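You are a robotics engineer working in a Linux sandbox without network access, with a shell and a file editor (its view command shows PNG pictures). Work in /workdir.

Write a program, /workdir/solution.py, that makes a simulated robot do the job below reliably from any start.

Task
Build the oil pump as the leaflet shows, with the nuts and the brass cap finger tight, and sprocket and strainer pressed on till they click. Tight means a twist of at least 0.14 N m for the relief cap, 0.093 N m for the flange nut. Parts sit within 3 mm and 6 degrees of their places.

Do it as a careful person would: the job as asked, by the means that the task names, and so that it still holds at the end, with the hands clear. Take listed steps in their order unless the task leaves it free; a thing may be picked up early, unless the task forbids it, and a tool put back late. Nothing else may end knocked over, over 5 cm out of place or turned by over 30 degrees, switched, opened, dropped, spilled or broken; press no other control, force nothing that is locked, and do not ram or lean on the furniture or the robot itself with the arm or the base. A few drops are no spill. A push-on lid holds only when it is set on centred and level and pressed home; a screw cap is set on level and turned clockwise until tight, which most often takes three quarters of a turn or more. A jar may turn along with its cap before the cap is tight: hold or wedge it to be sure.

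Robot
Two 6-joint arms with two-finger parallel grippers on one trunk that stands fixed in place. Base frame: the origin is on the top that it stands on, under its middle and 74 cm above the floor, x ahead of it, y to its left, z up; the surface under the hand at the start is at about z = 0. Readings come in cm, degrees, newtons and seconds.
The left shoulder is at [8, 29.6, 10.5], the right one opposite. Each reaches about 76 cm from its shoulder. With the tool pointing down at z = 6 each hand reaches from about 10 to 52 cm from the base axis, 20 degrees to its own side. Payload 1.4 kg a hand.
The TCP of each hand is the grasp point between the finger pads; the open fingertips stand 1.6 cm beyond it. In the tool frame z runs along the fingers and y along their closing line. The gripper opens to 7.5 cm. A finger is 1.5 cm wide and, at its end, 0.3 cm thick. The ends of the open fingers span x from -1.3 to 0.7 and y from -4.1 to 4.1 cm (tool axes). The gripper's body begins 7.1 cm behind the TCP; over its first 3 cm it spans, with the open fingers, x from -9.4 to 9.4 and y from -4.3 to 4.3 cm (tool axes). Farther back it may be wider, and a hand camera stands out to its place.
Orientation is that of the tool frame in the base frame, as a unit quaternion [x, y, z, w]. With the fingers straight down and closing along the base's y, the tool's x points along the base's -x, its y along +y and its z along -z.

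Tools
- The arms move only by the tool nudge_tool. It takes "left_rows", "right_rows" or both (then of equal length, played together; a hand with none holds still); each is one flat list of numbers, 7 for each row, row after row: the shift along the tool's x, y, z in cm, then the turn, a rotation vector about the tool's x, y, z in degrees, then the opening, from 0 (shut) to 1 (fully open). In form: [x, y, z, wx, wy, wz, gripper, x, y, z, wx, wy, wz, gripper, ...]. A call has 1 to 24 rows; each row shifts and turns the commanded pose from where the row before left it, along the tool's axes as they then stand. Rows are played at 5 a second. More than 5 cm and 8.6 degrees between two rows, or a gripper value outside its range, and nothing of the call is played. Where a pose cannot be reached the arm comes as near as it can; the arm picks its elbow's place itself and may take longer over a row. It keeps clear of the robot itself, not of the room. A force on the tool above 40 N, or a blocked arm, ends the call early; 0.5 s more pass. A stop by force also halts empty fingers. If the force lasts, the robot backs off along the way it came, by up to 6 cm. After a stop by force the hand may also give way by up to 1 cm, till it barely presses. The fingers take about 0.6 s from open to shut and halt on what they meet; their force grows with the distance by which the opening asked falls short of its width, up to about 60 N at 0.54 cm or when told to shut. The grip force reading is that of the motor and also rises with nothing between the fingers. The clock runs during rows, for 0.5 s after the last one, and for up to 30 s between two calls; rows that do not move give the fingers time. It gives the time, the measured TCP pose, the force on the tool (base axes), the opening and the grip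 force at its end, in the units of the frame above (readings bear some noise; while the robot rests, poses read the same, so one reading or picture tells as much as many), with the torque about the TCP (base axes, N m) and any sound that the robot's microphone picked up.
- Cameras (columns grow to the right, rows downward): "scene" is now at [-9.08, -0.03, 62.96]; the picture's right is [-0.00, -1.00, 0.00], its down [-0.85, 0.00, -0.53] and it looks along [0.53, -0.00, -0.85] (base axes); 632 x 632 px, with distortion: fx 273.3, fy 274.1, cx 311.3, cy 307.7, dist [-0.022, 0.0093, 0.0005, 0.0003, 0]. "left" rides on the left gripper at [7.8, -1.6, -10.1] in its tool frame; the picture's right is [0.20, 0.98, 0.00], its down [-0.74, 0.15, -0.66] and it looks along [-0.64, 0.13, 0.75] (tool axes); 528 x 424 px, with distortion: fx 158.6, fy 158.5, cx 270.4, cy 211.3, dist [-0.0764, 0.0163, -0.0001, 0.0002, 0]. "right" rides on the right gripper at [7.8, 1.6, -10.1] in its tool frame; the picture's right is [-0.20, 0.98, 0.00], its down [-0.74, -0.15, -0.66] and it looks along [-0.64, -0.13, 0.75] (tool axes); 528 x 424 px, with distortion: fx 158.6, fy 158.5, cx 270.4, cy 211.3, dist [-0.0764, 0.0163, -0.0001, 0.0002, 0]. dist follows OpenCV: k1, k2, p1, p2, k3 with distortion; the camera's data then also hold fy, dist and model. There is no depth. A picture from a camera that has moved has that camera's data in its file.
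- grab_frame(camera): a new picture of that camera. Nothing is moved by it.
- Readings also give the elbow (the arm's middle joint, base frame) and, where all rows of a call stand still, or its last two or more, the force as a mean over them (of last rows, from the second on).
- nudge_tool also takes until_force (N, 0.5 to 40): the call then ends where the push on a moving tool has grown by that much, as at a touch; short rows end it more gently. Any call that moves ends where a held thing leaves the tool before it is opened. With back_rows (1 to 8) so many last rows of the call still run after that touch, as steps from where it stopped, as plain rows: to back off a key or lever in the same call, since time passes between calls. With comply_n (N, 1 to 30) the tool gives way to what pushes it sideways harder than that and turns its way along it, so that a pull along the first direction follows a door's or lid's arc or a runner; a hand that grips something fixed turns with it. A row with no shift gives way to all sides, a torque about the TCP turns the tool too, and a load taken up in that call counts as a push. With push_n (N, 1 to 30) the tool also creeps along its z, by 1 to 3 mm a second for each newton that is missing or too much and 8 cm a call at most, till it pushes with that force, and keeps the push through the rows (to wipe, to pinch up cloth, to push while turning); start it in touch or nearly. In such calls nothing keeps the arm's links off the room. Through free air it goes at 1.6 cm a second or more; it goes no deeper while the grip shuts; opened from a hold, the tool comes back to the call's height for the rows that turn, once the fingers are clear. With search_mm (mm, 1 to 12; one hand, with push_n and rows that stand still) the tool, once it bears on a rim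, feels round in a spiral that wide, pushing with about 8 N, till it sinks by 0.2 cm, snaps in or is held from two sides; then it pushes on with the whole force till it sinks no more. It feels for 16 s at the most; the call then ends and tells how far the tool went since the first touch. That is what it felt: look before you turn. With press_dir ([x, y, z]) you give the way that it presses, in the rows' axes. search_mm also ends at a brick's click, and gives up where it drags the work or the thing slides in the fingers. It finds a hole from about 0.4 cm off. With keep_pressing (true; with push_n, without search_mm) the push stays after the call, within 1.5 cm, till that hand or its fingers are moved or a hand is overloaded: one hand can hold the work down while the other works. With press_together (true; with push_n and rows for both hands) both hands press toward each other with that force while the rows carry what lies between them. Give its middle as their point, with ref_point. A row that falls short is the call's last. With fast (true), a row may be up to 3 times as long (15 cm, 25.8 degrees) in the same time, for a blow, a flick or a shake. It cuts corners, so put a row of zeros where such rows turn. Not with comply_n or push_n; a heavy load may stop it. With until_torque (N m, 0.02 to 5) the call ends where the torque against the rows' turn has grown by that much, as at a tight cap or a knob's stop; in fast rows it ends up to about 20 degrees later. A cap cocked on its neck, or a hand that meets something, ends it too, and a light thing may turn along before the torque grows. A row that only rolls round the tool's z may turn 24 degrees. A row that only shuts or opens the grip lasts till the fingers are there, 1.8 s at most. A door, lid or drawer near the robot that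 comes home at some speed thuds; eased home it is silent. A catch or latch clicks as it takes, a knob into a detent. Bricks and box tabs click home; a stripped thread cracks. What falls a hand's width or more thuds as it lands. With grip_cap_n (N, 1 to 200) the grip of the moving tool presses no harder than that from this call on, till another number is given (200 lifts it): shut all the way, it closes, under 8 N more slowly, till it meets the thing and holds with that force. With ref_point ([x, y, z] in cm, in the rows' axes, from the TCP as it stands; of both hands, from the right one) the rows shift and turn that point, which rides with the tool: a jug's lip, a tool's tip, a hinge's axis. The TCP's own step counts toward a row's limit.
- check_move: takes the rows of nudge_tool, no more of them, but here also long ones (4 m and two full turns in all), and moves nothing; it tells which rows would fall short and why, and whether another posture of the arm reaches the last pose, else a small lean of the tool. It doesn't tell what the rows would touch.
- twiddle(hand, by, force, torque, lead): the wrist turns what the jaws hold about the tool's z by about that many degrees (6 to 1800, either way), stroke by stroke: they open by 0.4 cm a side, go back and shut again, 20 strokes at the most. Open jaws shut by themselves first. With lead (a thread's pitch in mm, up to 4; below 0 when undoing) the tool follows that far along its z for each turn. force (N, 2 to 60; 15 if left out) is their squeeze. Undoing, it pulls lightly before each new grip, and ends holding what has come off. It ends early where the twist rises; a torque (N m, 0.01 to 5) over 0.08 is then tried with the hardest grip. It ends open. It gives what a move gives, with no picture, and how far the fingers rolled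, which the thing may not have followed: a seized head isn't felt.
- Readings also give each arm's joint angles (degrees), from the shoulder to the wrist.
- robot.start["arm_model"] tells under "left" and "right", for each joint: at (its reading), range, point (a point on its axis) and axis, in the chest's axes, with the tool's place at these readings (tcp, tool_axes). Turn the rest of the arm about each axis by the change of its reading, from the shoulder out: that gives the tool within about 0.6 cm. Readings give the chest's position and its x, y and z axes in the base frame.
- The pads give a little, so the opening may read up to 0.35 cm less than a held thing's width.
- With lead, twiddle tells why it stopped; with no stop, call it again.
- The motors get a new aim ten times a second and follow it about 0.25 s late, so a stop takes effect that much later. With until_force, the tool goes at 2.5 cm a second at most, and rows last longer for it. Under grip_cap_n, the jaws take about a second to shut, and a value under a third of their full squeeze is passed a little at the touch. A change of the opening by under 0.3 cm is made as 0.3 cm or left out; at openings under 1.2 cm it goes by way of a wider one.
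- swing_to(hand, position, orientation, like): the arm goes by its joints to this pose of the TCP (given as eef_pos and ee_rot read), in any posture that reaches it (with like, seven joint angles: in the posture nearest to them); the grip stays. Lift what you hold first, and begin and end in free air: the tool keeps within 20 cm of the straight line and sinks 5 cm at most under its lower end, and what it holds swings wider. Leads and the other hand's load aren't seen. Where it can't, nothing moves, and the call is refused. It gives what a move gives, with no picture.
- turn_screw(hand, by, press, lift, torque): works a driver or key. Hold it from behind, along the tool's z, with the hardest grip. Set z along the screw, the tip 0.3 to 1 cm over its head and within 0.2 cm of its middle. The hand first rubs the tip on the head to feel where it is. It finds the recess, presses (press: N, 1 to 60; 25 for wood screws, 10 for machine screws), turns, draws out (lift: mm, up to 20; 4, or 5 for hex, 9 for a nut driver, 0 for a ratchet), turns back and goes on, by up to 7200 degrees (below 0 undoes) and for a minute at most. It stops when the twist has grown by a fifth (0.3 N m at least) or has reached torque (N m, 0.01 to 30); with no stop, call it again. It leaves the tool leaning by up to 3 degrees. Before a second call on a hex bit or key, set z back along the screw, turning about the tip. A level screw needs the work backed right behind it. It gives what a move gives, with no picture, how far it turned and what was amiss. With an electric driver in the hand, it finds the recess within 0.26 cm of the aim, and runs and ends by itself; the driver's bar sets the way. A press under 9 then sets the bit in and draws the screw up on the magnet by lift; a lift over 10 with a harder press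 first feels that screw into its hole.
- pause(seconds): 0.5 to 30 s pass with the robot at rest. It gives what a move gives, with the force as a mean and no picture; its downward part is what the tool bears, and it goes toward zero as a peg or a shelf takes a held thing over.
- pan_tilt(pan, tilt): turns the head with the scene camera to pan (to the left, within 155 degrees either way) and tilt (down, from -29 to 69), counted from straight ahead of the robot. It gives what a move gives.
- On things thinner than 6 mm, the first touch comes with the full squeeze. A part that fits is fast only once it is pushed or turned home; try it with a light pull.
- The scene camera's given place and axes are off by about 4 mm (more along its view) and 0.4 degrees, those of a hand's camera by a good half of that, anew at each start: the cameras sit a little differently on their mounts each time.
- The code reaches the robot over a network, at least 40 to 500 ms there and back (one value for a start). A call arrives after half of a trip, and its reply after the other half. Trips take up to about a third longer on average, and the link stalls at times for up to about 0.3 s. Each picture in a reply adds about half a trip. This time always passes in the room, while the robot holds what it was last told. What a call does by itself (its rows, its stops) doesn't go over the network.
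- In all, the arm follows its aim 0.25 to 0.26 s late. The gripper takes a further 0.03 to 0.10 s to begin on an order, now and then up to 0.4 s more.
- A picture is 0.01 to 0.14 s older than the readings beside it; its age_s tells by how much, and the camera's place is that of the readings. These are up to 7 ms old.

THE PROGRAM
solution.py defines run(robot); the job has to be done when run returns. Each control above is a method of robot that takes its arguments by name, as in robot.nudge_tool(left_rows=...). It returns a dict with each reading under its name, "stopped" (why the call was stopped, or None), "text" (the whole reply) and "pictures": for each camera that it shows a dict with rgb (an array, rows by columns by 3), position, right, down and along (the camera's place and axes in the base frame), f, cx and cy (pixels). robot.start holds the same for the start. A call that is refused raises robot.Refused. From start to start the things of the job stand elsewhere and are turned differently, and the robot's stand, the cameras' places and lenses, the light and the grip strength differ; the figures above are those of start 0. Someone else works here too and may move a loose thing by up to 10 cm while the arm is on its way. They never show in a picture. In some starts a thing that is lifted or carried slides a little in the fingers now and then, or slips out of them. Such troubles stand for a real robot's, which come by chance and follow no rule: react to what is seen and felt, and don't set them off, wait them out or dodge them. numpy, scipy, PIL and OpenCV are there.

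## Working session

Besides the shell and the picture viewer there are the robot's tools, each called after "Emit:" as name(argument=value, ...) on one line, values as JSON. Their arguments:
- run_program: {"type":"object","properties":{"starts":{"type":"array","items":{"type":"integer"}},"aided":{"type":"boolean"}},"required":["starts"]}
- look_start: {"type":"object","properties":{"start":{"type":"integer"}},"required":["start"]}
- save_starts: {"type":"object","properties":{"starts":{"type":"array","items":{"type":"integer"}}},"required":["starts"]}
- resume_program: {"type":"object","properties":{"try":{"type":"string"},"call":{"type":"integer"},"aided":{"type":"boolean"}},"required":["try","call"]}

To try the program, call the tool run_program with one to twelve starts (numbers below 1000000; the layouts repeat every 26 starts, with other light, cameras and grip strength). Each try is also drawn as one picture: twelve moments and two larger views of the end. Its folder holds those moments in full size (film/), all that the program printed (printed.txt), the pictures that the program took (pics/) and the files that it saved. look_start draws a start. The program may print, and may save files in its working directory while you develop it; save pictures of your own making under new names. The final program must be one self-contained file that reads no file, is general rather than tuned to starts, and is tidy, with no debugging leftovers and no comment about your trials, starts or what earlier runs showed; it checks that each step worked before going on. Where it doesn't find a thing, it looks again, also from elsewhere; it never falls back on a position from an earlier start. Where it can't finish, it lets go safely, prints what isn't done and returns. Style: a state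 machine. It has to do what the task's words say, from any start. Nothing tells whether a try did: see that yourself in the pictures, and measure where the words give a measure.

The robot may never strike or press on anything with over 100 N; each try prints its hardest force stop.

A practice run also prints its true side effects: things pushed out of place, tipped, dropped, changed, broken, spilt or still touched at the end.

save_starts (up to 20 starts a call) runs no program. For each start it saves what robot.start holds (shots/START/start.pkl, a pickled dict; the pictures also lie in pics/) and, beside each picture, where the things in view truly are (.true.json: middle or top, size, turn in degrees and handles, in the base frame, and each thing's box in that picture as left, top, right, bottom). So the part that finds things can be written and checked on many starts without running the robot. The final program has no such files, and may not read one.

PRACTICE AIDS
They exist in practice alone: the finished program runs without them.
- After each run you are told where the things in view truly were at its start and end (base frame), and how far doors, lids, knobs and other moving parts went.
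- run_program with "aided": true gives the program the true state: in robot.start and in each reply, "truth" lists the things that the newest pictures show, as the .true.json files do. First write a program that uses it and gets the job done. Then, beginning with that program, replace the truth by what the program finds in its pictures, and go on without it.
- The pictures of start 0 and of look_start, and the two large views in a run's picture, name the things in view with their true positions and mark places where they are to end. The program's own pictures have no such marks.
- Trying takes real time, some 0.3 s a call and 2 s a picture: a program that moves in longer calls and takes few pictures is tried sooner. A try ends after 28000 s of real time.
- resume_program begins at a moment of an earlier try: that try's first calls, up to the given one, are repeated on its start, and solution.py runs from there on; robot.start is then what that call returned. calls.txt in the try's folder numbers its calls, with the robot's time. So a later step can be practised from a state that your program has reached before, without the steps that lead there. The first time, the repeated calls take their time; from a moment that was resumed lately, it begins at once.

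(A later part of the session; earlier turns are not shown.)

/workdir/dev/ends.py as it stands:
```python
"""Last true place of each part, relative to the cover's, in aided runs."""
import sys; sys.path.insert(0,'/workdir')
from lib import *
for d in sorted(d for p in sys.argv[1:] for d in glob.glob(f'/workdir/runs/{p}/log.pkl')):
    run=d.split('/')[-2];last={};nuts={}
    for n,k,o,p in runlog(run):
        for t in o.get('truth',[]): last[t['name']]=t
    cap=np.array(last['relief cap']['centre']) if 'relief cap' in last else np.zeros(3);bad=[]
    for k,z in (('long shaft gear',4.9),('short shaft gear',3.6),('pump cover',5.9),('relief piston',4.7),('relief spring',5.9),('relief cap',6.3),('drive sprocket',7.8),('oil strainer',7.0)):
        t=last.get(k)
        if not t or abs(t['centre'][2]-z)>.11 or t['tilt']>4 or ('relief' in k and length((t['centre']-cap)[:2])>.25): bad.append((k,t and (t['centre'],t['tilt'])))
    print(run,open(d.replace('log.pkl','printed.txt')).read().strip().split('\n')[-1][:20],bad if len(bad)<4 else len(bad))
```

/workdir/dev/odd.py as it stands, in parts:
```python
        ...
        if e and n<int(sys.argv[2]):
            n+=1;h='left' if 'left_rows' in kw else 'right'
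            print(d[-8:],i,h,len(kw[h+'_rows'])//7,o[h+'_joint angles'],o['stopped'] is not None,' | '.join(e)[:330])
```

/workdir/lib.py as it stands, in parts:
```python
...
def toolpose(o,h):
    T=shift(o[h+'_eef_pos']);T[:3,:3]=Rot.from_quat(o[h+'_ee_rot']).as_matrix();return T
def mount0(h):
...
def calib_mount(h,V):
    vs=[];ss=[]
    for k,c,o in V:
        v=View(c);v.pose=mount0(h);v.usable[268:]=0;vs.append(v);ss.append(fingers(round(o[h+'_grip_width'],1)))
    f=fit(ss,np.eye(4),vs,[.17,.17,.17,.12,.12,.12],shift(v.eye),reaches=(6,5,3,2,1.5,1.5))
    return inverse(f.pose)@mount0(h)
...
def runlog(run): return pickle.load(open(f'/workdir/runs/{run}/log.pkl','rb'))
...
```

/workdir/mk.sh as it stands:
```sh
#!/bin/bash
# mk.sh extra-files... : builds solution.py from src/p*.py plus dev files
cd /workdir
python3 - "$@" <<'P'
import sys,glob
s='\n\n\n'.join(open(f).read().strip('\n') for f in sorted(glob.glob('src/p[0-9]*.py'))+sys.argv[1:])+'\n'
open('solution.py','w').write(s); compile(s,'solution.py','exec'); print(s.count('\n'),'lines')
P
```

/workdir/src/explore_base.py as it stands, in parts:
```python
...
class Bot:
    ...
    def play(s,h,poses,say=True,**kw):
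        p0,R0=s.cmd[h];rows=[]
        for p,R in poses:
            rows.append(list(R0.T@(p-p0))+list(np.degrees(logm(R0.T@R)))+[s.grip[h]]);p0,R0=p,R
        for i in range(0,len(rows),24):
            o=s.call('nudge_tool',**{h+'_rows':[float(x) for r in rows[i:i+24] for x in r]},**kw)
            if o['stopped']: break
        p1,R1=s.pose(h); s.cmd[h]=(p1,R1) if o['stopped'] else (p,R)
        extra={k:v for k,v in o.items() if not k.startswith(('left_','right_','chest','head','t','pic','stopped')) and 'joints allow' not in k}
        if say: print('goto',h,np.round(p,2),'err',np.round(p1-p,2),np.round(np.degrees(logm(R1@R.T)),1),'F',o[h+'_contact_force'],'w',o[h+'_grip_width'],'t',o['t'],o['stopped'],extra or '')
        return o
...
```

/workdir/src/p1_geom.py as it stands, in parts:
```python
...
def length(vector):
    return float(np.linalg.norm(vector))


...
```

Emit:
run_program(starts=[121,122,123,124,125,152,127,128,131,132,136,140], aided=true)

```text
start 121: the program ran to its end; ended at 1342 s after 1247 calls; force stops 0; side effects: none; picture: runs/034_start121/film.png
truly, at the start (base frame, cm): long shaft gear middle [49.7, 7.5, 3.7], turned 45.0 degrees; short shaft gear middle [59.2, 37.6, 2.4], turned -110.0 degrees; pump cover middle [18.8, 8.9, 1.1], turned 125.0 degrees; relief piston middle [52.5, -35.9, 2.1], turned -74.0 degrees; relief spring middle [27.5, -11.3, 1.3], turned 155.0 degrees; flange nut middle [22.0, -4.8, 0.6], turned 52.0 degrees; flange nut middle [32.3, -10.3, 0.6], turned 176.0 degrees; flange nut middle [52.2, -15.9, 0.6], turned -15.0 degrees; relief cap middle [36.9, -29.6, 1.5], turned 107.0 degrees; drive sprocket middle [33.0, 30.2, 0.7], turned 140.0 degrees; oil strainer middle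 [48.2, 33.3, 1.6], turned 149.0 degrees; leaflet middle [68.7, 0.4, 13.3], turned -91.0 degrees; engine oil bottle middle [73.0, -55.0, 10.2], turned -89.0 degrees
truly, at the end (base frame, cm): pump cover middle [39.0, 6.0, 5.9], turned -90.0 degrees; flange nut middle [35.5, 2.6, 6.2], turned 48.0 degrees; flange nut middle [42.5, 2.6, 6.2], turned -141.0 degrees; flange nut middle [39.0, 10.2, 6.2], turned 5.0 degrees; relief cap middle [39.0, -2.2, 6.3], turned 165.0 degrees; drive sprocket middle [39.0, 6.6, 7.8], turned 105.0 degrees; oil strainer middle [45.0, 7.4, 7.0], turned -97.0 degrees
Setback in TAKE: the flange nut is no longer where it was seen
Setback in INSPECT: there is no flange nut to be gripped where it was seen
The pump is built.

start 122: the program ran to its end; ended at 1534 s after 1268 calls; force stops 0; side effects: none; picture: runs/034_start122/film.png
truly, at the start (base frame, cm): long shaft gear middle [32.1, 63.0, 3.7], turned 164.0 degrees; short shaft gear middle [35.6, 59.6, 1.8], turned -88.0 degrees; pump cover middle [52.7, 58.5, 1.1], turned -83.0 degrees; relief piston middle [17.4, 28.0, 2.1], turned 150.0 degrees; relief spring middle [29.6, 19.3, 1.3], turned -113.0 degrees; flange nut middle [24.5, 7.2, 0.6], turned -141.0 degrees; flange nut middle [21.1, 12.8, 0.6], turned -111.0 degrees; flange nut middle [40.9, 18.6, 0.6], turned -56.0 degrees; relief cap middle [49.9, 12.4, 1.5], turned -140.0 degrees; drive sprocket middle [21.8, 75.2, 0.7], turned 137.0 degrees; oil strainer middle [25.9, 39.3, 1.6], turned 149.0 degrees; engine oil bottle middle [73.0, -20.0, 10.2], turned -89.0 degrees; leaflet middle [70.8, 47.6, 13.3], turned -91.0 degrees
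truly, at the end (base frame, cm): long shaft gear middle [39.0, 41.6, 4.9], turned 144.0 degrees; pump cover middle [39.0, 41.0, 5.9], turned -90.0 degrees; flange nut middle [42.5, 37.6, 6.2], turned -135.0 degrees; flange nut middle [35.5, 37.6, 6.2], turned -72.0 degrees; flange nut middle [39.0, 45.2, 6.2], turned -54.0 degrees; relief cap middle [39.0, 32.8, 6.3], turned -120.0 degrees; drive sprocket middle [39.0, 41.6, 7.8], turned 90.0 degrees; oil strainer middle [45.0, 42.4, 7.0], turned -178.0 degrees
The pump is built.

start 123: the program ran to its end; ended at 1621 s after 1159 calls; force stops 0; side effects: none; picture: runs/034_start123/film.png
truly, at the start (base frame, cm): long shaft gear middle [36.2, 71.1, 3.7], turned 72.0 degrees; short shaft gear middle [34.5, 65.3, 2.4], turned -180.0 degrees; pump cover middle [22.7, 41.5, 1.1], turned -71.0 degrees; relief piston middle [47.7, 14.6, 2.1], turned 126.0 degrees; relief spring middle [37.5, 17.4, 1.3], turned 105.0 degrees; flange nut middle [41.0, 22.6, 0.6], turned 147.0 degrees; flange nut middle [33.7, 18.8, 0.6], turned -124.0 degrees; flange nut middle [21.2, 20.7, 0.6], turned -33.0 degrees; relief cap middle [36.8, 3.2, 1.5], turned -163.0 degrees; drive sprocket middle [59.2, 73.4, 0.7], turned 172.0 degrees; oil strainer middle [25.7, 56.2, 1.6], turned -120.0 degrees; leaflet middle [63.3, 30.4, 13.3], turned -84.0 degrees; engine oil bottle middle [73.0, -20.0, 10.2], turned -89.0 degrees
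truly, at the end (base frame, cm): long shaft gear middle [39.0, 41.6, 4.9], turned 36.0 degrees; pump cover middle [39.0, 41.0, 5.9], turned -90.0 degrees; flange nut middle [42.5, 37.6, 6.2], turned 137.0 degrees; flange nut middle [39.0, 45.2, 6.2], turned -101.0 degrees; flange nut middle [35.5, 37.6, 6.2], turned 65.0 degrees; relief cap middle [39.0, 32.8, 6.3], turned -120.0 degrees; drive sprocket middle [39.0, 41.6, 7.8], turned 115.0 degrees; oil strainer middle [45.0, 42.4, 7.0], turned 180.0 degrees; leaflet middle [63.3, 30.4, 13.3], turned -84.0 degrees
Setback in TAKE: the relief cap is no longer where it was seen
Setback in INSPECT: there is no relief cap to be gripped where it was seen
The pump is built.

start 124: the program ran to its end; ended at 1352 s after 1262 calls; force stops 0; side effects: none; picture: runs/034_start124/film.png
truly, at the start (base frame, cm): long shaft gear middle [31.7, 34.4, 3.7], turned -74.0 degrees; short shaft gear middle [24.3, 37.3, 2.4], turned 132.0 degrees; pump cover middle [19.4, 19.8, 1.1], turned -38.0 degrees; relief piston middle [36.4, 18.5, 2.1], turned -113.0 degrees; relief spring middle [45.8, -31.0, 1.3], turned 124.0 degrees; flange nut middle [21.0, -3.2, 0.6], turned -4.0 degrees; flange nut middle [23.4, -13.3, 0.6], turned 97.0 degrees; flange nut middle [37.2, -9.8, 0.6], turned -109.0 degrees; relief cap middle [50.1, -20.1, 1.5], turned -7.0 degrees; drive sprocket middle [49.3, 24.4, 0.7], turned 164.0 degrees; oil strainer middle [51.3, 11.5, 1.6], turned 60.0 degrees; leaflet middle [68.5, -1.9, 13.3], turned -96.0 degrees; engine oil bottle middle [73.0, -55.0, 10.2], turned -89.0 degrees
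truly, at the end (base frame, cm): long shaft gear middle [39.0, 6.6, 4.9], turned -123.0 degrees; pump cover middle [39.0, 6.0, 5.9], turned -90.0 degrees; flange nut middle [35.5, 2.6, 6.2], turned 15.0 degrees; flange nut middle [39.0, 10.2, 6.2], turned 140.0 degrees; flange nut middle [42.5, 2.6, 6.2], turned -102.0 degrees; relief cap middle [39.0, -2.2, 6.3], turned 39.0 degrees; drive sprocket middle [39.0, 6.6, 7.8], turned 131.0 degrees; oil strainer middle [45.0, 7.4, 7.0], turned 126.0 degrees
The pump is built.

start 125: the program ran to its end; ended at 1596 s after 1147 calls; force stops 0; side effects: none; picture: runs/034_start125/film.png
truly, at the start (base frame, cm): long shaft gear middle [48.5, 55.5, 3.7], turned 130.0 degrees; short shaft gear middle [29.6, 76.1, 2.4], turned 109.0 degrees; pump cover middle [22.6, 49.9, 1.1], turned -147.0 degrees; relief piston middle [45.1, 6.0, 2.1], turned 69.0 degrees; relief spring middle [49.4, 35.3, 1.3], turned 179.0 degrees; flange nut middle [49.2, 16.6, 0.6], turned -105.0 degrees; flange nut middle [26.9, 5.6, 0.6], turned 74.0 degrees; flange nut middle [15.1, 10.9, 0.6], turned 77.0 degrees; relief cap middle [22.1, 1.7, 1.5], turned 153.0 degrees; drive sprocket middle [18.9, 73.9, 0.7], turned -173.0 degrees; oil strainer middle [15.3, 24.0, 1.6], turned -178.0 degrees; leaflet middle [63.8, 27.6, 13.3], turned -88.0 degrees; engine oil bottle middle [68.0, -25.0, 10.2], turned -89.0 degrees
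truly, at the end (base frame, cm): long shaft gear middle [34.0, 36.6, 4.9], turned 122.0 degrees; short shaft gear middle [34.0, 33.4, 3.6], turned 41.0 degrees; pump cover middle [34.0, 36.1, 5.9], turned -91.0 degrees; flange nut middle [30.5, 32.6, 6.2], turned -72.0 degrees; flange nut middle [34.0, 40.2, 6.2], turned 123.0 degrees; flange nut middle [37.5, 32.6, 6.2], turned 169.0 degrees; relief cap middle [34.0, 27.8, 6.3], turned -120.0 degrees; drive sprocket middle [34.0, 36.6, 7.8], turned 125.0 degrees; oil strainer middle [40.0, 37.4, 7.0], turned -114.0 degrees; leaflet middle [63.8, 27.6, 13.3], turned -88.0 degrees; engine oil bottle middle [68.0, -25.0, 10.2], turned -89.0 degrees
Setback in TAKE: the flange nut is no longer where it was seen
Setback in INSPECT: there is no flange nut to be gripped where it was seen
The pump is built.

start 152: the program ran to its end; ended at 1569 s after 1119 calls; force stops 0; side effects: none; picture: runs/034_start152/film.png
truly, at the start (base frame, cm): long shaft gear middle [59.1, 48.3, 3.7], turned -147.0 degrees; short shaft gear middle [48.7, 32.4, 2.4], turned -118.0 degrees; pump cover middle [32.7, 42.2, 1.1], turned -16.0 degrees; relief piston middle [29.5, 19.7, 2.1], turned 130.0 degrees; relief spring middle [35.1, -1.5, 1.3], turned -169.0 degrees; flange nut middle [24.1, 21.6, 0.6], turned -145.0 degrees; flange nut middle [13.5, -13.8, 0.6], turned 79.0 degrees; flange nut middle [15.1, 3.3, 0.6], turned 45.0 degrees; relief cap middle [23.1, -4.4, 1.5], turned -117.0 degrees; drive sprocket middle [52.2, 43.7, 0.7], turned -108.0 degrees; oil strainer middle [60.3, 11.9, 1.6], turned -123.0 degrees; engine oil bottle middle [23.3, -51.6, 10.2], turned -134.0 degrees; leaflet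 middle [63.0, -7.5, 13.3], turned -138.0 degrees
truly, at the end (base frame, cm): pump cover middle [42.5, 15.6, 5.9], turned -135.0 degrees; flange nut middle [37.5, 15.6, 6.2], turned -164.0 degrees; flange nut middle [42.5, 10.7, 6.2], turned 135.0 degrees; relief cap middle [36.6, 9.8, 6.3], turned -89.0 degrees; drive sprocket middle [42.9, 16.0, 7.8], turned -150.0 degrees; oil strainer middle [47.7, 12.3, 7.0], turned -164.0 degrees; engine oil bottle middle [23.3, -51.6, 10.2], turned -134.0 degrees
Setback in SEARCH: a move of the right arm fell short
The pump is built.

start 127: the program ran to its end; ended at 1578 s after 1139 calls; force stops 0; side effects: none; picture: runs/034_start127/film.png
truly, at the start (base frame, cm): long shaft gear middle [45.9, 21.2, 3.7], turned -156.0 degrees; short shaft gear middle [22.7, -11.3, 2.4], turned 73.0 degrees; pump cover middle [26.9, 32.1, 1.1], turned -123.0 degrees; relief piston middle [44.3, -52.6, 2.1], turned -174.0 degrees; relief spring middle [48.7, -30.1, 1.3], turned -9.0 degrees; flange nut middle [18.4, -33.6, 0.6], turned 3.0 degrees; flange nut middle [40.7, -32.3, 0.6], turned 155.0 degrees; flange nut middle [26.5, -43.0, 0.6], turned 158.0 degrees; relief cap middle [51.5, -17.3, 1.5], turned -132.0 degrees; drive sprocket middle [26.6, 2.1, 0.7], turned -176.0 degrees; oil strainer middle [23.6, -22.3, 1.6], turned 65.0 degrees; white grease can middle [73.0, 47.0, 9.7], turned -89.0 degrees; white grease can cap middle [73.0, 47.0, 18.7], turned -89.0 degrees
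truly, at the end (base frame, cm): short shaft gear middle [39.0, -16.6, 3.6], turned 33.0 degrees; pump cover middle [38.9, -14.0, 5.9], turned -90.0 degrees; relief piston middle [39.0, -22.2, 4.7], turned -129.0 degrees; flange nut middle [35.5, -17.4, 6.2], turned 15.0 degrees; flange nut middle [42.5, -17.4, 6.2], turned 167.0 degrees; flange nut middle [39.0, -9.8, 6.2], turned -177.0 degrees; relief cap middle [39.0, -22.2, 6.3], turned -105.0 degrees; drive sprocket middle [39.0, -13.4, 7.8], turned 150.0 degrees; oil strainer middle [45.0, -12.6, 7.0], turned -139.0 degrees; leaflet middle [67.1, -15.9, 13.3], turned -96.0 degrees
Setback in TAKE: the flange nut is no longer where it was seen
Setback in INSPECT: there is no flange nut to be gripped where it was seen
The pump is built.

start 128: the program ran to its end; ended at 1523 s after 1502 calls; force stops 0; side effects: none; picture: runs/034_start128/film.png
truly, at the start (base frame, cm): long shaft gear middle [11.5, 16.6, 3.7], turned 174.0 degrees; short shaft gear middle [42.2, 0.4, 2.4], turned -40.0 degrees; pump cover middle [20.1, -2.6, 1.1], turned 92.0 degrees; relief piston middle [66.9, -18.6, 2.1], turned 13.0 degrees; relief spring middle [31.1, -29.3, 1.3], turned -72.0 degrees; flange nut middle [65.0, -32.8, 0.6], turned 27.0 degrees; flange nut middle [43.9, -30.3, 0.6], turned 55.0 degrees; flange nut middle [67.0, -39.6, 0.6], turned 55.0 degrees; relief cap middle [53.6, -23.1, 1.5], turned -150.0 degrees; drive sprocket middle [29.8, -13.8, 0.7], turned 116.0 degrees; oil strainer middle [45.0, 17.7, 1.6], turned 18.0 degrees; white grease can middle [25.5, 56.6, 9.7], turned -44.0 degrees; leaflet middle [71.5, -0.7, 13.3], turned -38.0 degrees
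truly, at the end (base frame, cm): pump cover middle [44.5, -10.6, 5.9], turned -44.0 degrees; flange nut middle [44.5, -15.5, 6.2], turned 3.0 degrees; flange nut middle [41.6, -7.6, 6.2], turned 83.0 degrees; flange nut middle [49.4, -10.5, 6.2], turned 92.0 degrees; relief cap middle [50.3, -16.4, 6.3], turned -161.0 degrees; drive sprocket middle [44.2, -10.2, 7.8], turned 110.0 degrees; oil strainer middle [47.8, -5.4, 7.0], turned 120.0 degrees; white grease can middle [25.5, 56.6, 9.7], turned -44.0 degrees
The pump is built.

start 131: the program ran to its end; ended at 1409 s after 1288 calls; force stops 0; side effects: none; picture: runs/034_start131/film.png
truly, at the start (base frame, cm): long shaft gear middle [44.3, 28.4, 3.7], turned 141.0 degrees; short shaft gear middle [43.7, 39.7, 2.4], turned -168.0 degrees; pump cover middle [31.3, 22.6, 1.1], turned 113.0 degrees; relief piston middle [30.6, 10.3, 2.1], turned 84.0 degrees; relief spring middle [43.4, 1.3, 1.3], turned -78.0 degrees; flange nut middle [28.1, -21.4, 0.6], turned 66.0 degrees; flange nut middle [30.8, -0.9, 0.6], turned 85.0 degrees; flange nut middle [44.4, -4.9, 0.6], turned 163.0 degrees; relief cap middle [34.3, -17.4, 1.5], turned 73.0 degrees; drive sprocket middle [65.4, 39.5, 0.7], turned -50.0 degrees; oil strainer middle [60.5, 9.9, 1.6], turned -29.0 degrees; engine oil bottle middle [30.4, -51.6, 10.2], turned -134.0 degrees; leaflet middle [62.9, -12.3, 13.3], turned -128.0 degrees
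truly, at the end (base frame, cm): long shaft gear middle [49.9, 16.0, 4.9], turned 124.0 degrees; short shaft gear middle [47.6, 13.7, 3.6], turned 165.0 degrees; pump cover middle [49.5, 15.6, 5.9], turned -135.0 degrees; flange nut middle [49.6, 10.7, 6.2], turned 94.0 degrees; flange nut middle [44.6, 15.6, 6.2], turned 73.0 degrees; flange nut middle [52.5, 18.5, 6.2], turned -128.0 degrees; relief cap middle [43.7, 9.8, 6.3], turned 92.0 degrees; drive sprocket middle [49.9, 16.0, 7.8], turned -65.0 degrees; oil strainer middle [54.7, 12.3, 7.0], turned 69.0 degrees; engine oil bottle middle [30.4, -51.6, 10.2], turned -134.0 degrees
The pump is built.

start 132: the program ran to its end; ended at 1297 s after 1159 calls; force stops 0; side effects: none; picture: runs/034_start132/film.png
truly, at the start (base frame, cm): long shaft gear middle [62.7, 13.5, 3.7], turned 51.0 degrees; short shaft gear middle [49.8, -3.2, 2.4], turned 22.0 degrees; pump cover middle [47.6, 28.7, 1.1], turned -80.0 degrees; relief piston middle [21.0, -8.7, 2.1], turned -157.0 degrees; relief spring middle [26.2, 8.7, 1.3], turned -29.0 degrees; flange nut middle [11.2, -11.7, 0.6], turned -165.0 degrees; flange nut middle [33.1, -20.1, 0.6], turned 93.0 degrees; flange nut middle [36.5, -13.1, 0.6], turned 10.0 degrees; relief cap middle [34.4, -2.5, 1.5], turned -142.0 degrees; drive sprocket middle [25.9, 17.4, 0.7], turned 150.0 degrees; oil strainer middle [55.6, 43.4, 1.6], turned 58.0 degrees; leaflet middle [63.0, -14.5, 13.3], turned -131.0 degrees; engine oil bottle middle [23.3, -58.7, 10.2], turned -134.0 degrees
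truly, at the end (base frame, cm): pump cover middle [42.5, 8.5, 5.9], turned -135.0 degrees; flange nut middle [42.5, 3.6, 6.2], turned -121.0 degrees; flange nut middle [37.5, 8.6, 6.2], turned 124.0 degrees; relief cap middle [36.6, 2.7, 6.3], turned -165.0 degrees; drive sprocket middle [42.9, 8.9, 7.8], turned 150.0 degrees; oil strainer middle [47.7, 5.2, 7.0], turned -79.0 degrees; engine oil bottle middle [23.3, -58.7, 10.2], turned -134.0 degrees; leaflet middle [63.0, -14.5, 13.3], turned -131.0 degrees
The pump is built.

start 136: the program ran to its end; ended at 1754 s after 1199 calls; force stops 0; side effects: none; picture: runs/034_start136/film.png
truly, at the start (base frame, cm): long shaft gear middle [30.1, 34.1, 3.7], turned -143.0 degrees; short shaft gear middle [40.3, 10.0, 2.4], turned 151.0 degrees; pump cover middle [28.6, 12.8, 1.1], turned -113.0 degrees; relief piston middle [48.2, -38.5, 2.1], turned -7.0 degrees; relief spring middle [21.1, -17.7, 1.3], turned 42.0 degrees; flange nut middle [27.0, -8.5, 0.6], turned 60.0 degrees; flange nut middle [29.4, -16.4, 0.6], turned -111.0 degrees; flange nut middle [26.2, -1.2, 0.6], turned -133.0 degrees; relief cap middle [47.9, -21.4, 1.5], turned -79.0 degrees; drive sprocket middle [52.2, 17.2, 0.7], turned -87.0 degrees; oil strainer middle [52.5, -1.6, 1.6], turned 178.0 degrees; leaflet middle [70.1, -1.1, 13.3], turned -91.0 degrees; white grease can middle [73.0, 57.0, 9.7], turned -89.0 degrees; white grease can cap middle [73.0, 57.0, 18.7], turned -89.0 degrees
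truly, at the end (base frame, cm): long shaft gear middle [39.0, -3.4, 4.9], turned 149.0 degrees; pump cover middle [39.0, -4.0, 5.9], turned -91.0 degrees; flange nut middle [39.0, 0.2, 6.2], turned 37.0 degrees; flange nut middle [42.5, -7.4, 6.2], turned -101.0 degrees; flange nut middle [35.5, -7.4, 6.2], turned -162.0 degrees; relief cap middle [39.0, -12.2, 6.3], turned -90.0 degrees; drive sprocket middle [39.0, -3.4, 7.8], turned -120.0 degrees; oil strainer middle [45.0, -2.6, 7.0], turned 113.0 degrees
The pump is built.

start 140: the program ran to its end; ended at 1622 s after 1217 calls; force stops 1, the hardest at 40 N; side effects: none; picture: runs/034_start140/film.png
truly, at the start (base frame, cm): long shaft gear middle [30.6, 0.8, 3.7], turned 60.0 degrees; short shaft gear middle [35.8, 22.2, 1.8], turned 88.0 degrees; pump cover middle [27.1, 12.7, 1.1], turned -179.0 degrees; relief piston middle [48.4, -41.9, 2.1], turned -59.0 degrees; relief spring middle [41.0, -20.8, 1.3], turned 171.0 degrees; flange nut middle [29.6, -21.1, 0.6], turned 173.0 degrees; flange nut middle [50.3, -37.0, 0.6], turned 166.0 degrees; flange nut middle [47.2, -21.8, 0.6], turned 111.0 degrees; relief cap middle [22.3, -22.6, 1.5], turned 29.0 degrees; drive sprocket middle [50.0, 20.8, 0.7], turned 136.0 degrees; oil strainer middle [37.3, 37.0, 1.6], turned 105.0 degrees; leaflet middle [70.0, 1.4, 13.3], turned -86.0 degrees; white grease can middle [73.0, 57.0, 9.7], turned -89.0 degrees; white grease can cap middle [73.0, 57.0, 18.7], turned -89.0 degrees
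truly, at the end (base frame, cm): long shaft gear middle [39.0, -3.4, 4.9], turned 51.0 degrees; pump cover middle [39.0, -4.0, 5.9], turned -89.0 degrees; flange nut middle [39.0, 0.2, 6.2], turned -165.0 degrees; flange nut middle [42.5, -7.4, 6.2], turned 160.0 degrees; flange nut middle [35.5, -7.4, 6.2], turned 135.0 degrees; relief cap middle [39.0, -12.2, 6.3], turned 120.0 degrees; drive sprocket middle [39.0, -3.4, 7.8], turned 110.0 degrees; oil strainer middle [45.0, -2.6, 7.0], turned 95.0 degrees
Setback in TAKE: stopped in row 1 (right hand): the force on the tool passed its limit at 40 N (the readings are from after the stop); the commanded pose is now the measured one
Setback in SET_IN: stopped in row 6 (right hand): the held thing left the tool; the commanded pose is now the measured one
The pump is built.
```

```bash
cd /workdir; python3 dev/ends.py '034*'; N=14 W=170 ./bad 034; ls runs/034_start140; 
```

```text
034_start121 The pump is built. []
034_start122 The pump is built. []
034_start123 The pump is built. []
034_start124 The pump is built. []
034_start125 The pump is built. []
034_start127 The pump is built. []
034_start128 The pump is built. []
034_start131 The pump is built. []
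034_start132 The pump is built. []
034_start136 The pump is built. []
034_start140 The pump is built. []
034_start152 The pump is built. []
-- 034_start121
388 !!  the nut is no longer where it was seen [take:2031,find_again:2005]
730 !!  there is no nut to be gripped where it was seen []
-- 034_start122
420 == SLIDE nut
-- 034_start123
801 !!  the cap is no longer where it was seen [take:2031,find_again:2005]
812 !!  there is no cap to be gripped where it was seen []
944 == SLIDE sprocket
-- 034_start124
-- 034_start125
618 !!  the nut is no longer where it was seen [take:2031,find_again:2005]
629 !!  there is no nut to be gripped where it was seen []
-- 034_start127
642 !!  the nut is no longer where it was seen [take:2031,find_again:2005]
653 !!  there is no nut to be gripped where it was seen []
-- 034_start128
-- 034_start131
-- 034_start132
-- 034_start136
-- 034_start140
521 !!  stopped in row 1 (right hand): the force on the tool passed its limit at 40 N (the readings are from after the stop); the commanded pose is now the me [take:2035,
945 !!  stopped in row 6 (right hand): the held thing left the tool; the commanded pose is now the measured one [set_in:2193,travel:1572,follow:1290,_play:1308]
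-- 034_start152
124 SHORT right row 8 (row 8: the arm cant take that pose from this posture; short by .5 cm and 1 degrees) [114.2,-42.7,0,78.6,77,117.9,40.1]
124 !! SETBACK FellShort a move of the right arm fell short [search:1965,follow_leads:1956,inspect:1903,face:1872,travel:1568,park:1564,follow:1290,_play:1314]
calls.txt
film
film.png
log.pkl
looks.pkl
pics
printed.txt
solution.py
trace.txt
```

```bash
cd /workdir && W=200 ./tr 034_start140 495 570 'bear |bearings'; python3 - <<'E'
from lib import *
def show(run,a,b,name):
    L=runlog(run)
    for i in range(a,b):
        n,k,o,p=L[i]
        h='left' if 'left_rows' in k or k.get('hand')=='left' or k.get('camera')=='left' else 'right'
        if h+'_eef_pos' not in o: continue
        t=sorted([(t['centre'],t['yaw'],t['tilt']) for t in o.get('truth',[]) if t['name']==name],key=lambda t:length(np.subtract(t[0],o[h+'_eef_pos'])))[:1]
        print(i,n[:5],h,o[h+'_eef_pos'],o[h+'_grip_width'],o[h+'_contact_force'],np.round(toolpose(o,h)[:3,2],2),t)
show('034_start140',511,526,'flange nut')
E
W=200 ./tr 034_start122 400 470 'bear |bearings'; W=200 ./tr 034_start123 925 990 'bear |bearings'
```

```text
495 stroke slow stop -9 w 1.26 1.23 tq .08 [1.8,1.5,1.4,.13] [0,0,0]
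497 == CHECK nut
498 seated [.58,.61,.58,.58] (111,5.63,[.02,-.01,.02,.01,.02,18.11]) (T,[39,.2,6.2],-165,0)
508 inspect [51,-37] right [(nut,[50.76,-36.8,.52],0,.66)]
510 grasp right lean 7.5 w 1.29 3.09 merit 4.54 q [-10,41,71,56,91,9] [33,35,68,64,89,3] to [42.98,-7.16,5.6]
510 == TAKE nut
521 STOP stopped in row 1 (right hand): the force on the tool passed its limit at 40 N (the readings are from after the
521 !!  stopped in row 1 (right hand): the force on the tool passed its limit at 40 N (the readings are from after the stop); the commanded pose is now the me [take:2035,grip:2048,set_opening:1362,fol
536 inspect [51,-37] right [(nut,[50.83,-36.97,.53],0,.65)]
538 grasp right lean 7.5 w 1.29 3.09 merit 4.31 q [-8,41,71,56,86,-26] [33,35,68,64,89,3] to [42.98,-7.16,5.6]
538 == TAKE nut
556 took [.62,.62,.62,.62,.62] 1.36 slip [-.03,-0,-.1]
556 == SET_IN nut
559 inhand [.52,.53,.4] 1.36 [.04,-.01,.01,.01,.05,-.05]
565 inhand [.49,.4,.39] 1.36 [-0,-0,0,0,-.05,-.03]
512 nudge right [50.07, -37.23, 5.96] 3.11 [2.6, -0.6, 2.0] [ 0.21 -0.05 -0.98] [([50.3, -37.0, 0.6], 166.0, 0)]
513 swing right [50.17, -37.23, 5.87] 3.11 [-2.7, 1.1, -0.1] [ 0.21 -0.05 -0.98] [([50.3, -37.0, 0.6], 166.0, 0)]
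515 nudge right [50.6, -37.41, 3.78] 3.11 [-0.3, 0.4, 0.4] [ 0.21 -0.06 -0.98] [([50.3, -37.0, 0.6], 166.0, 0)]
517 nudge right [50.8, -37.38, 2.41] 3.11 [7.0, -2.9, 0.3] [ 0.21 -0.05 -0.98] [([50.3, -37.0, 0.6], 166.0, 0)]
518 nudge right [50.53, -37.52, 2.23] 3.11 [-4.9, 0.7, -1.1] [ 0.2  -0.05 -0.98] [([50.3, -37.0, 0.6], 166.0, 0)]
519 nudge right [50.87, -37.43, 2.37] 3.11 [-3.0, 0.6, -1.4] [ 0.21 -0.05 -0.98] [([50.3, -37.0, 0.6], 166.0, 0)]
520 nudge right [50.86, -37.42, 2.45] 3.11 [0.8, 0.4, -0.3] [ 0.21 -0.05 -0.98] [([50.3, -37.0, 0.6], 166.0, 0)]
521 nudge right [50.87, -37.41, 2.37] 1.5 [3.0, -0.9, 0.8] [ 0.21 -0.04 -0.98] [([50.3, -36.9, 0.6], 166.0, 0)]
522 nudge right [50.87, -37.41, 2.37] 1.23 [2.5, -1.3, 1.5] [ 0.21 -0.04 -0.98] [([50.3, -36.9, 0.6], 162.0, 1)]
523 nudge right [50.86, -37.4, 2.36] 2.2 [2.0, -0.1, 1.1] [ 0.21 -0.04 -0.98] [([50.4, -36.9, 0.6], 162.0, 0)]
524 nudge right [50.35, -37.26, 5.42] 2.2 [-0.1, 0.5, -0.3] [ 0.2  -0.04 -0.98] [([50.4, -36.9, 0.6], 162.0, 0)]
525 nudge right [50.34, -37.26, 5.49] 3.11 [1.0, -0.4, -0.3] [ 0.21 -0.04 -0.98] [([50.4, -36.9, 0.6], 162.0, 0)]
401 lowered [.04,.08,.23] -> [.05,0,-2.21,-.04,-1.3,.13] [2.4,1.5,8.9,.05]
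402 inhand [.61,.61,.61] 2.31 [.03,.02,.01,-.1,-.55,.28]
402 height 4.82 .08 4.78 (T,[39,41.1,5.9],-90,1)
402 == LET_GO cover
405 == CHECK cover
406 seated [.71,.71,.7,.71] (333,4.8,[.04,.05,-.07,.01,.28,.35]) (T,[39,41,5.9],-90,0)
418 inspect [41,18] left [(nut,[40.83,17.89,.52],0,.7)]
420 grasp left lean 0 w 0 0 merit .76 q [26,25,97,58,91,-83] [36,27,93,59,91,-72] to [38.15,11.42,-0]
420 == SLIDE nut
432 slid [40.83,17.89,.52] [38.15,11.42,.52] (T,[38.3,12.8,.6],-55,0)
444 inspect [38,11] left [(nut,[38.12,11.97,.53],0,.63)]
446 grasp left lean 7.5 w 1.29 3.09 merit 4.35 q [28,27,95,52,94,22] [-24,23,87,62,91,-9] to [39.11,44.6,5.6]
446 == TAKE nut
458 took [.59,.59,.59,.59,.51] 1.21 slip [-.01,-0,.02]
458 == SET_IN nut
461 inhand [.51,.57,.59] 1.21 [.11,-.01,.04,.01,.13,-.04]
463 TWOVIEW [.51,.54,.6,.64,.61,.63,.6,.61,.65,.69,.56,.59,.41,.41] [.03,-0,.27,-.02,-.47,.02] [38.92,45.34,9.78] (T,[38.8,45.9,9.9],-45,0)
468 inhand [.6,.61,.61] 1.21 [-.02,-0,0,-.01,-.12,-.01]
927 stroke slow stop -3 w 2.55 2.55 tq -.11 [.7,.2,.5,-.06] [0,0,0]
929 == CHECK cap
930 seated [.75,.74,.75,.74] (102,4.7,[-.01,0,-.13,-0,0,.26]) (T,[39,32.8,6.3],-120,0)
942 inspect [59,73] left [(sprocket,[59.08,72.58,.7],0,.7)]
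944 grasp left lean 44.98 w 0 0 merit -3.91 q [-44,61,49,23,87,86] [-41,44,81,8,89,88] to [56.41,66.12,-0]
944 == SLIDE sprocket
958 slid [59.08,72.58,.7] [56.41,66.12,.7] (T,[57.3,69.2,.7],172,0)
970 inspect [56,66] left [(sprocket,[57.22,68.55,.69],0,.66)]
972 grasp left lean 45 w 2.16 3.96 merit .07 q [-35,61,43,31,106,16] [51,3,136,-5,85,-3] to [29,-1,0]
972 == TAKE sprocket
984 took [.71,.71,.71,.71,.54] 2.09 slip [.11,0,-.05]
984 == SET_DOWN sprocket
989 inhand [.51,.52,.52] 2.09 [-.03,-0,.02,-.01,-.08,0]
```

```bash
cd /workdir && ./mk.sh && cp solution.py bak/solution_2145.py && cp -r src bak/src_2145 && grep -n -i "truth\|open(\|pickle\|debug\|todo\|trial\|start [0-9]\|layout\|earlier" solution.py; awk 'length>120' solution.py | wc -l
```

```text
2542 lines
0
```

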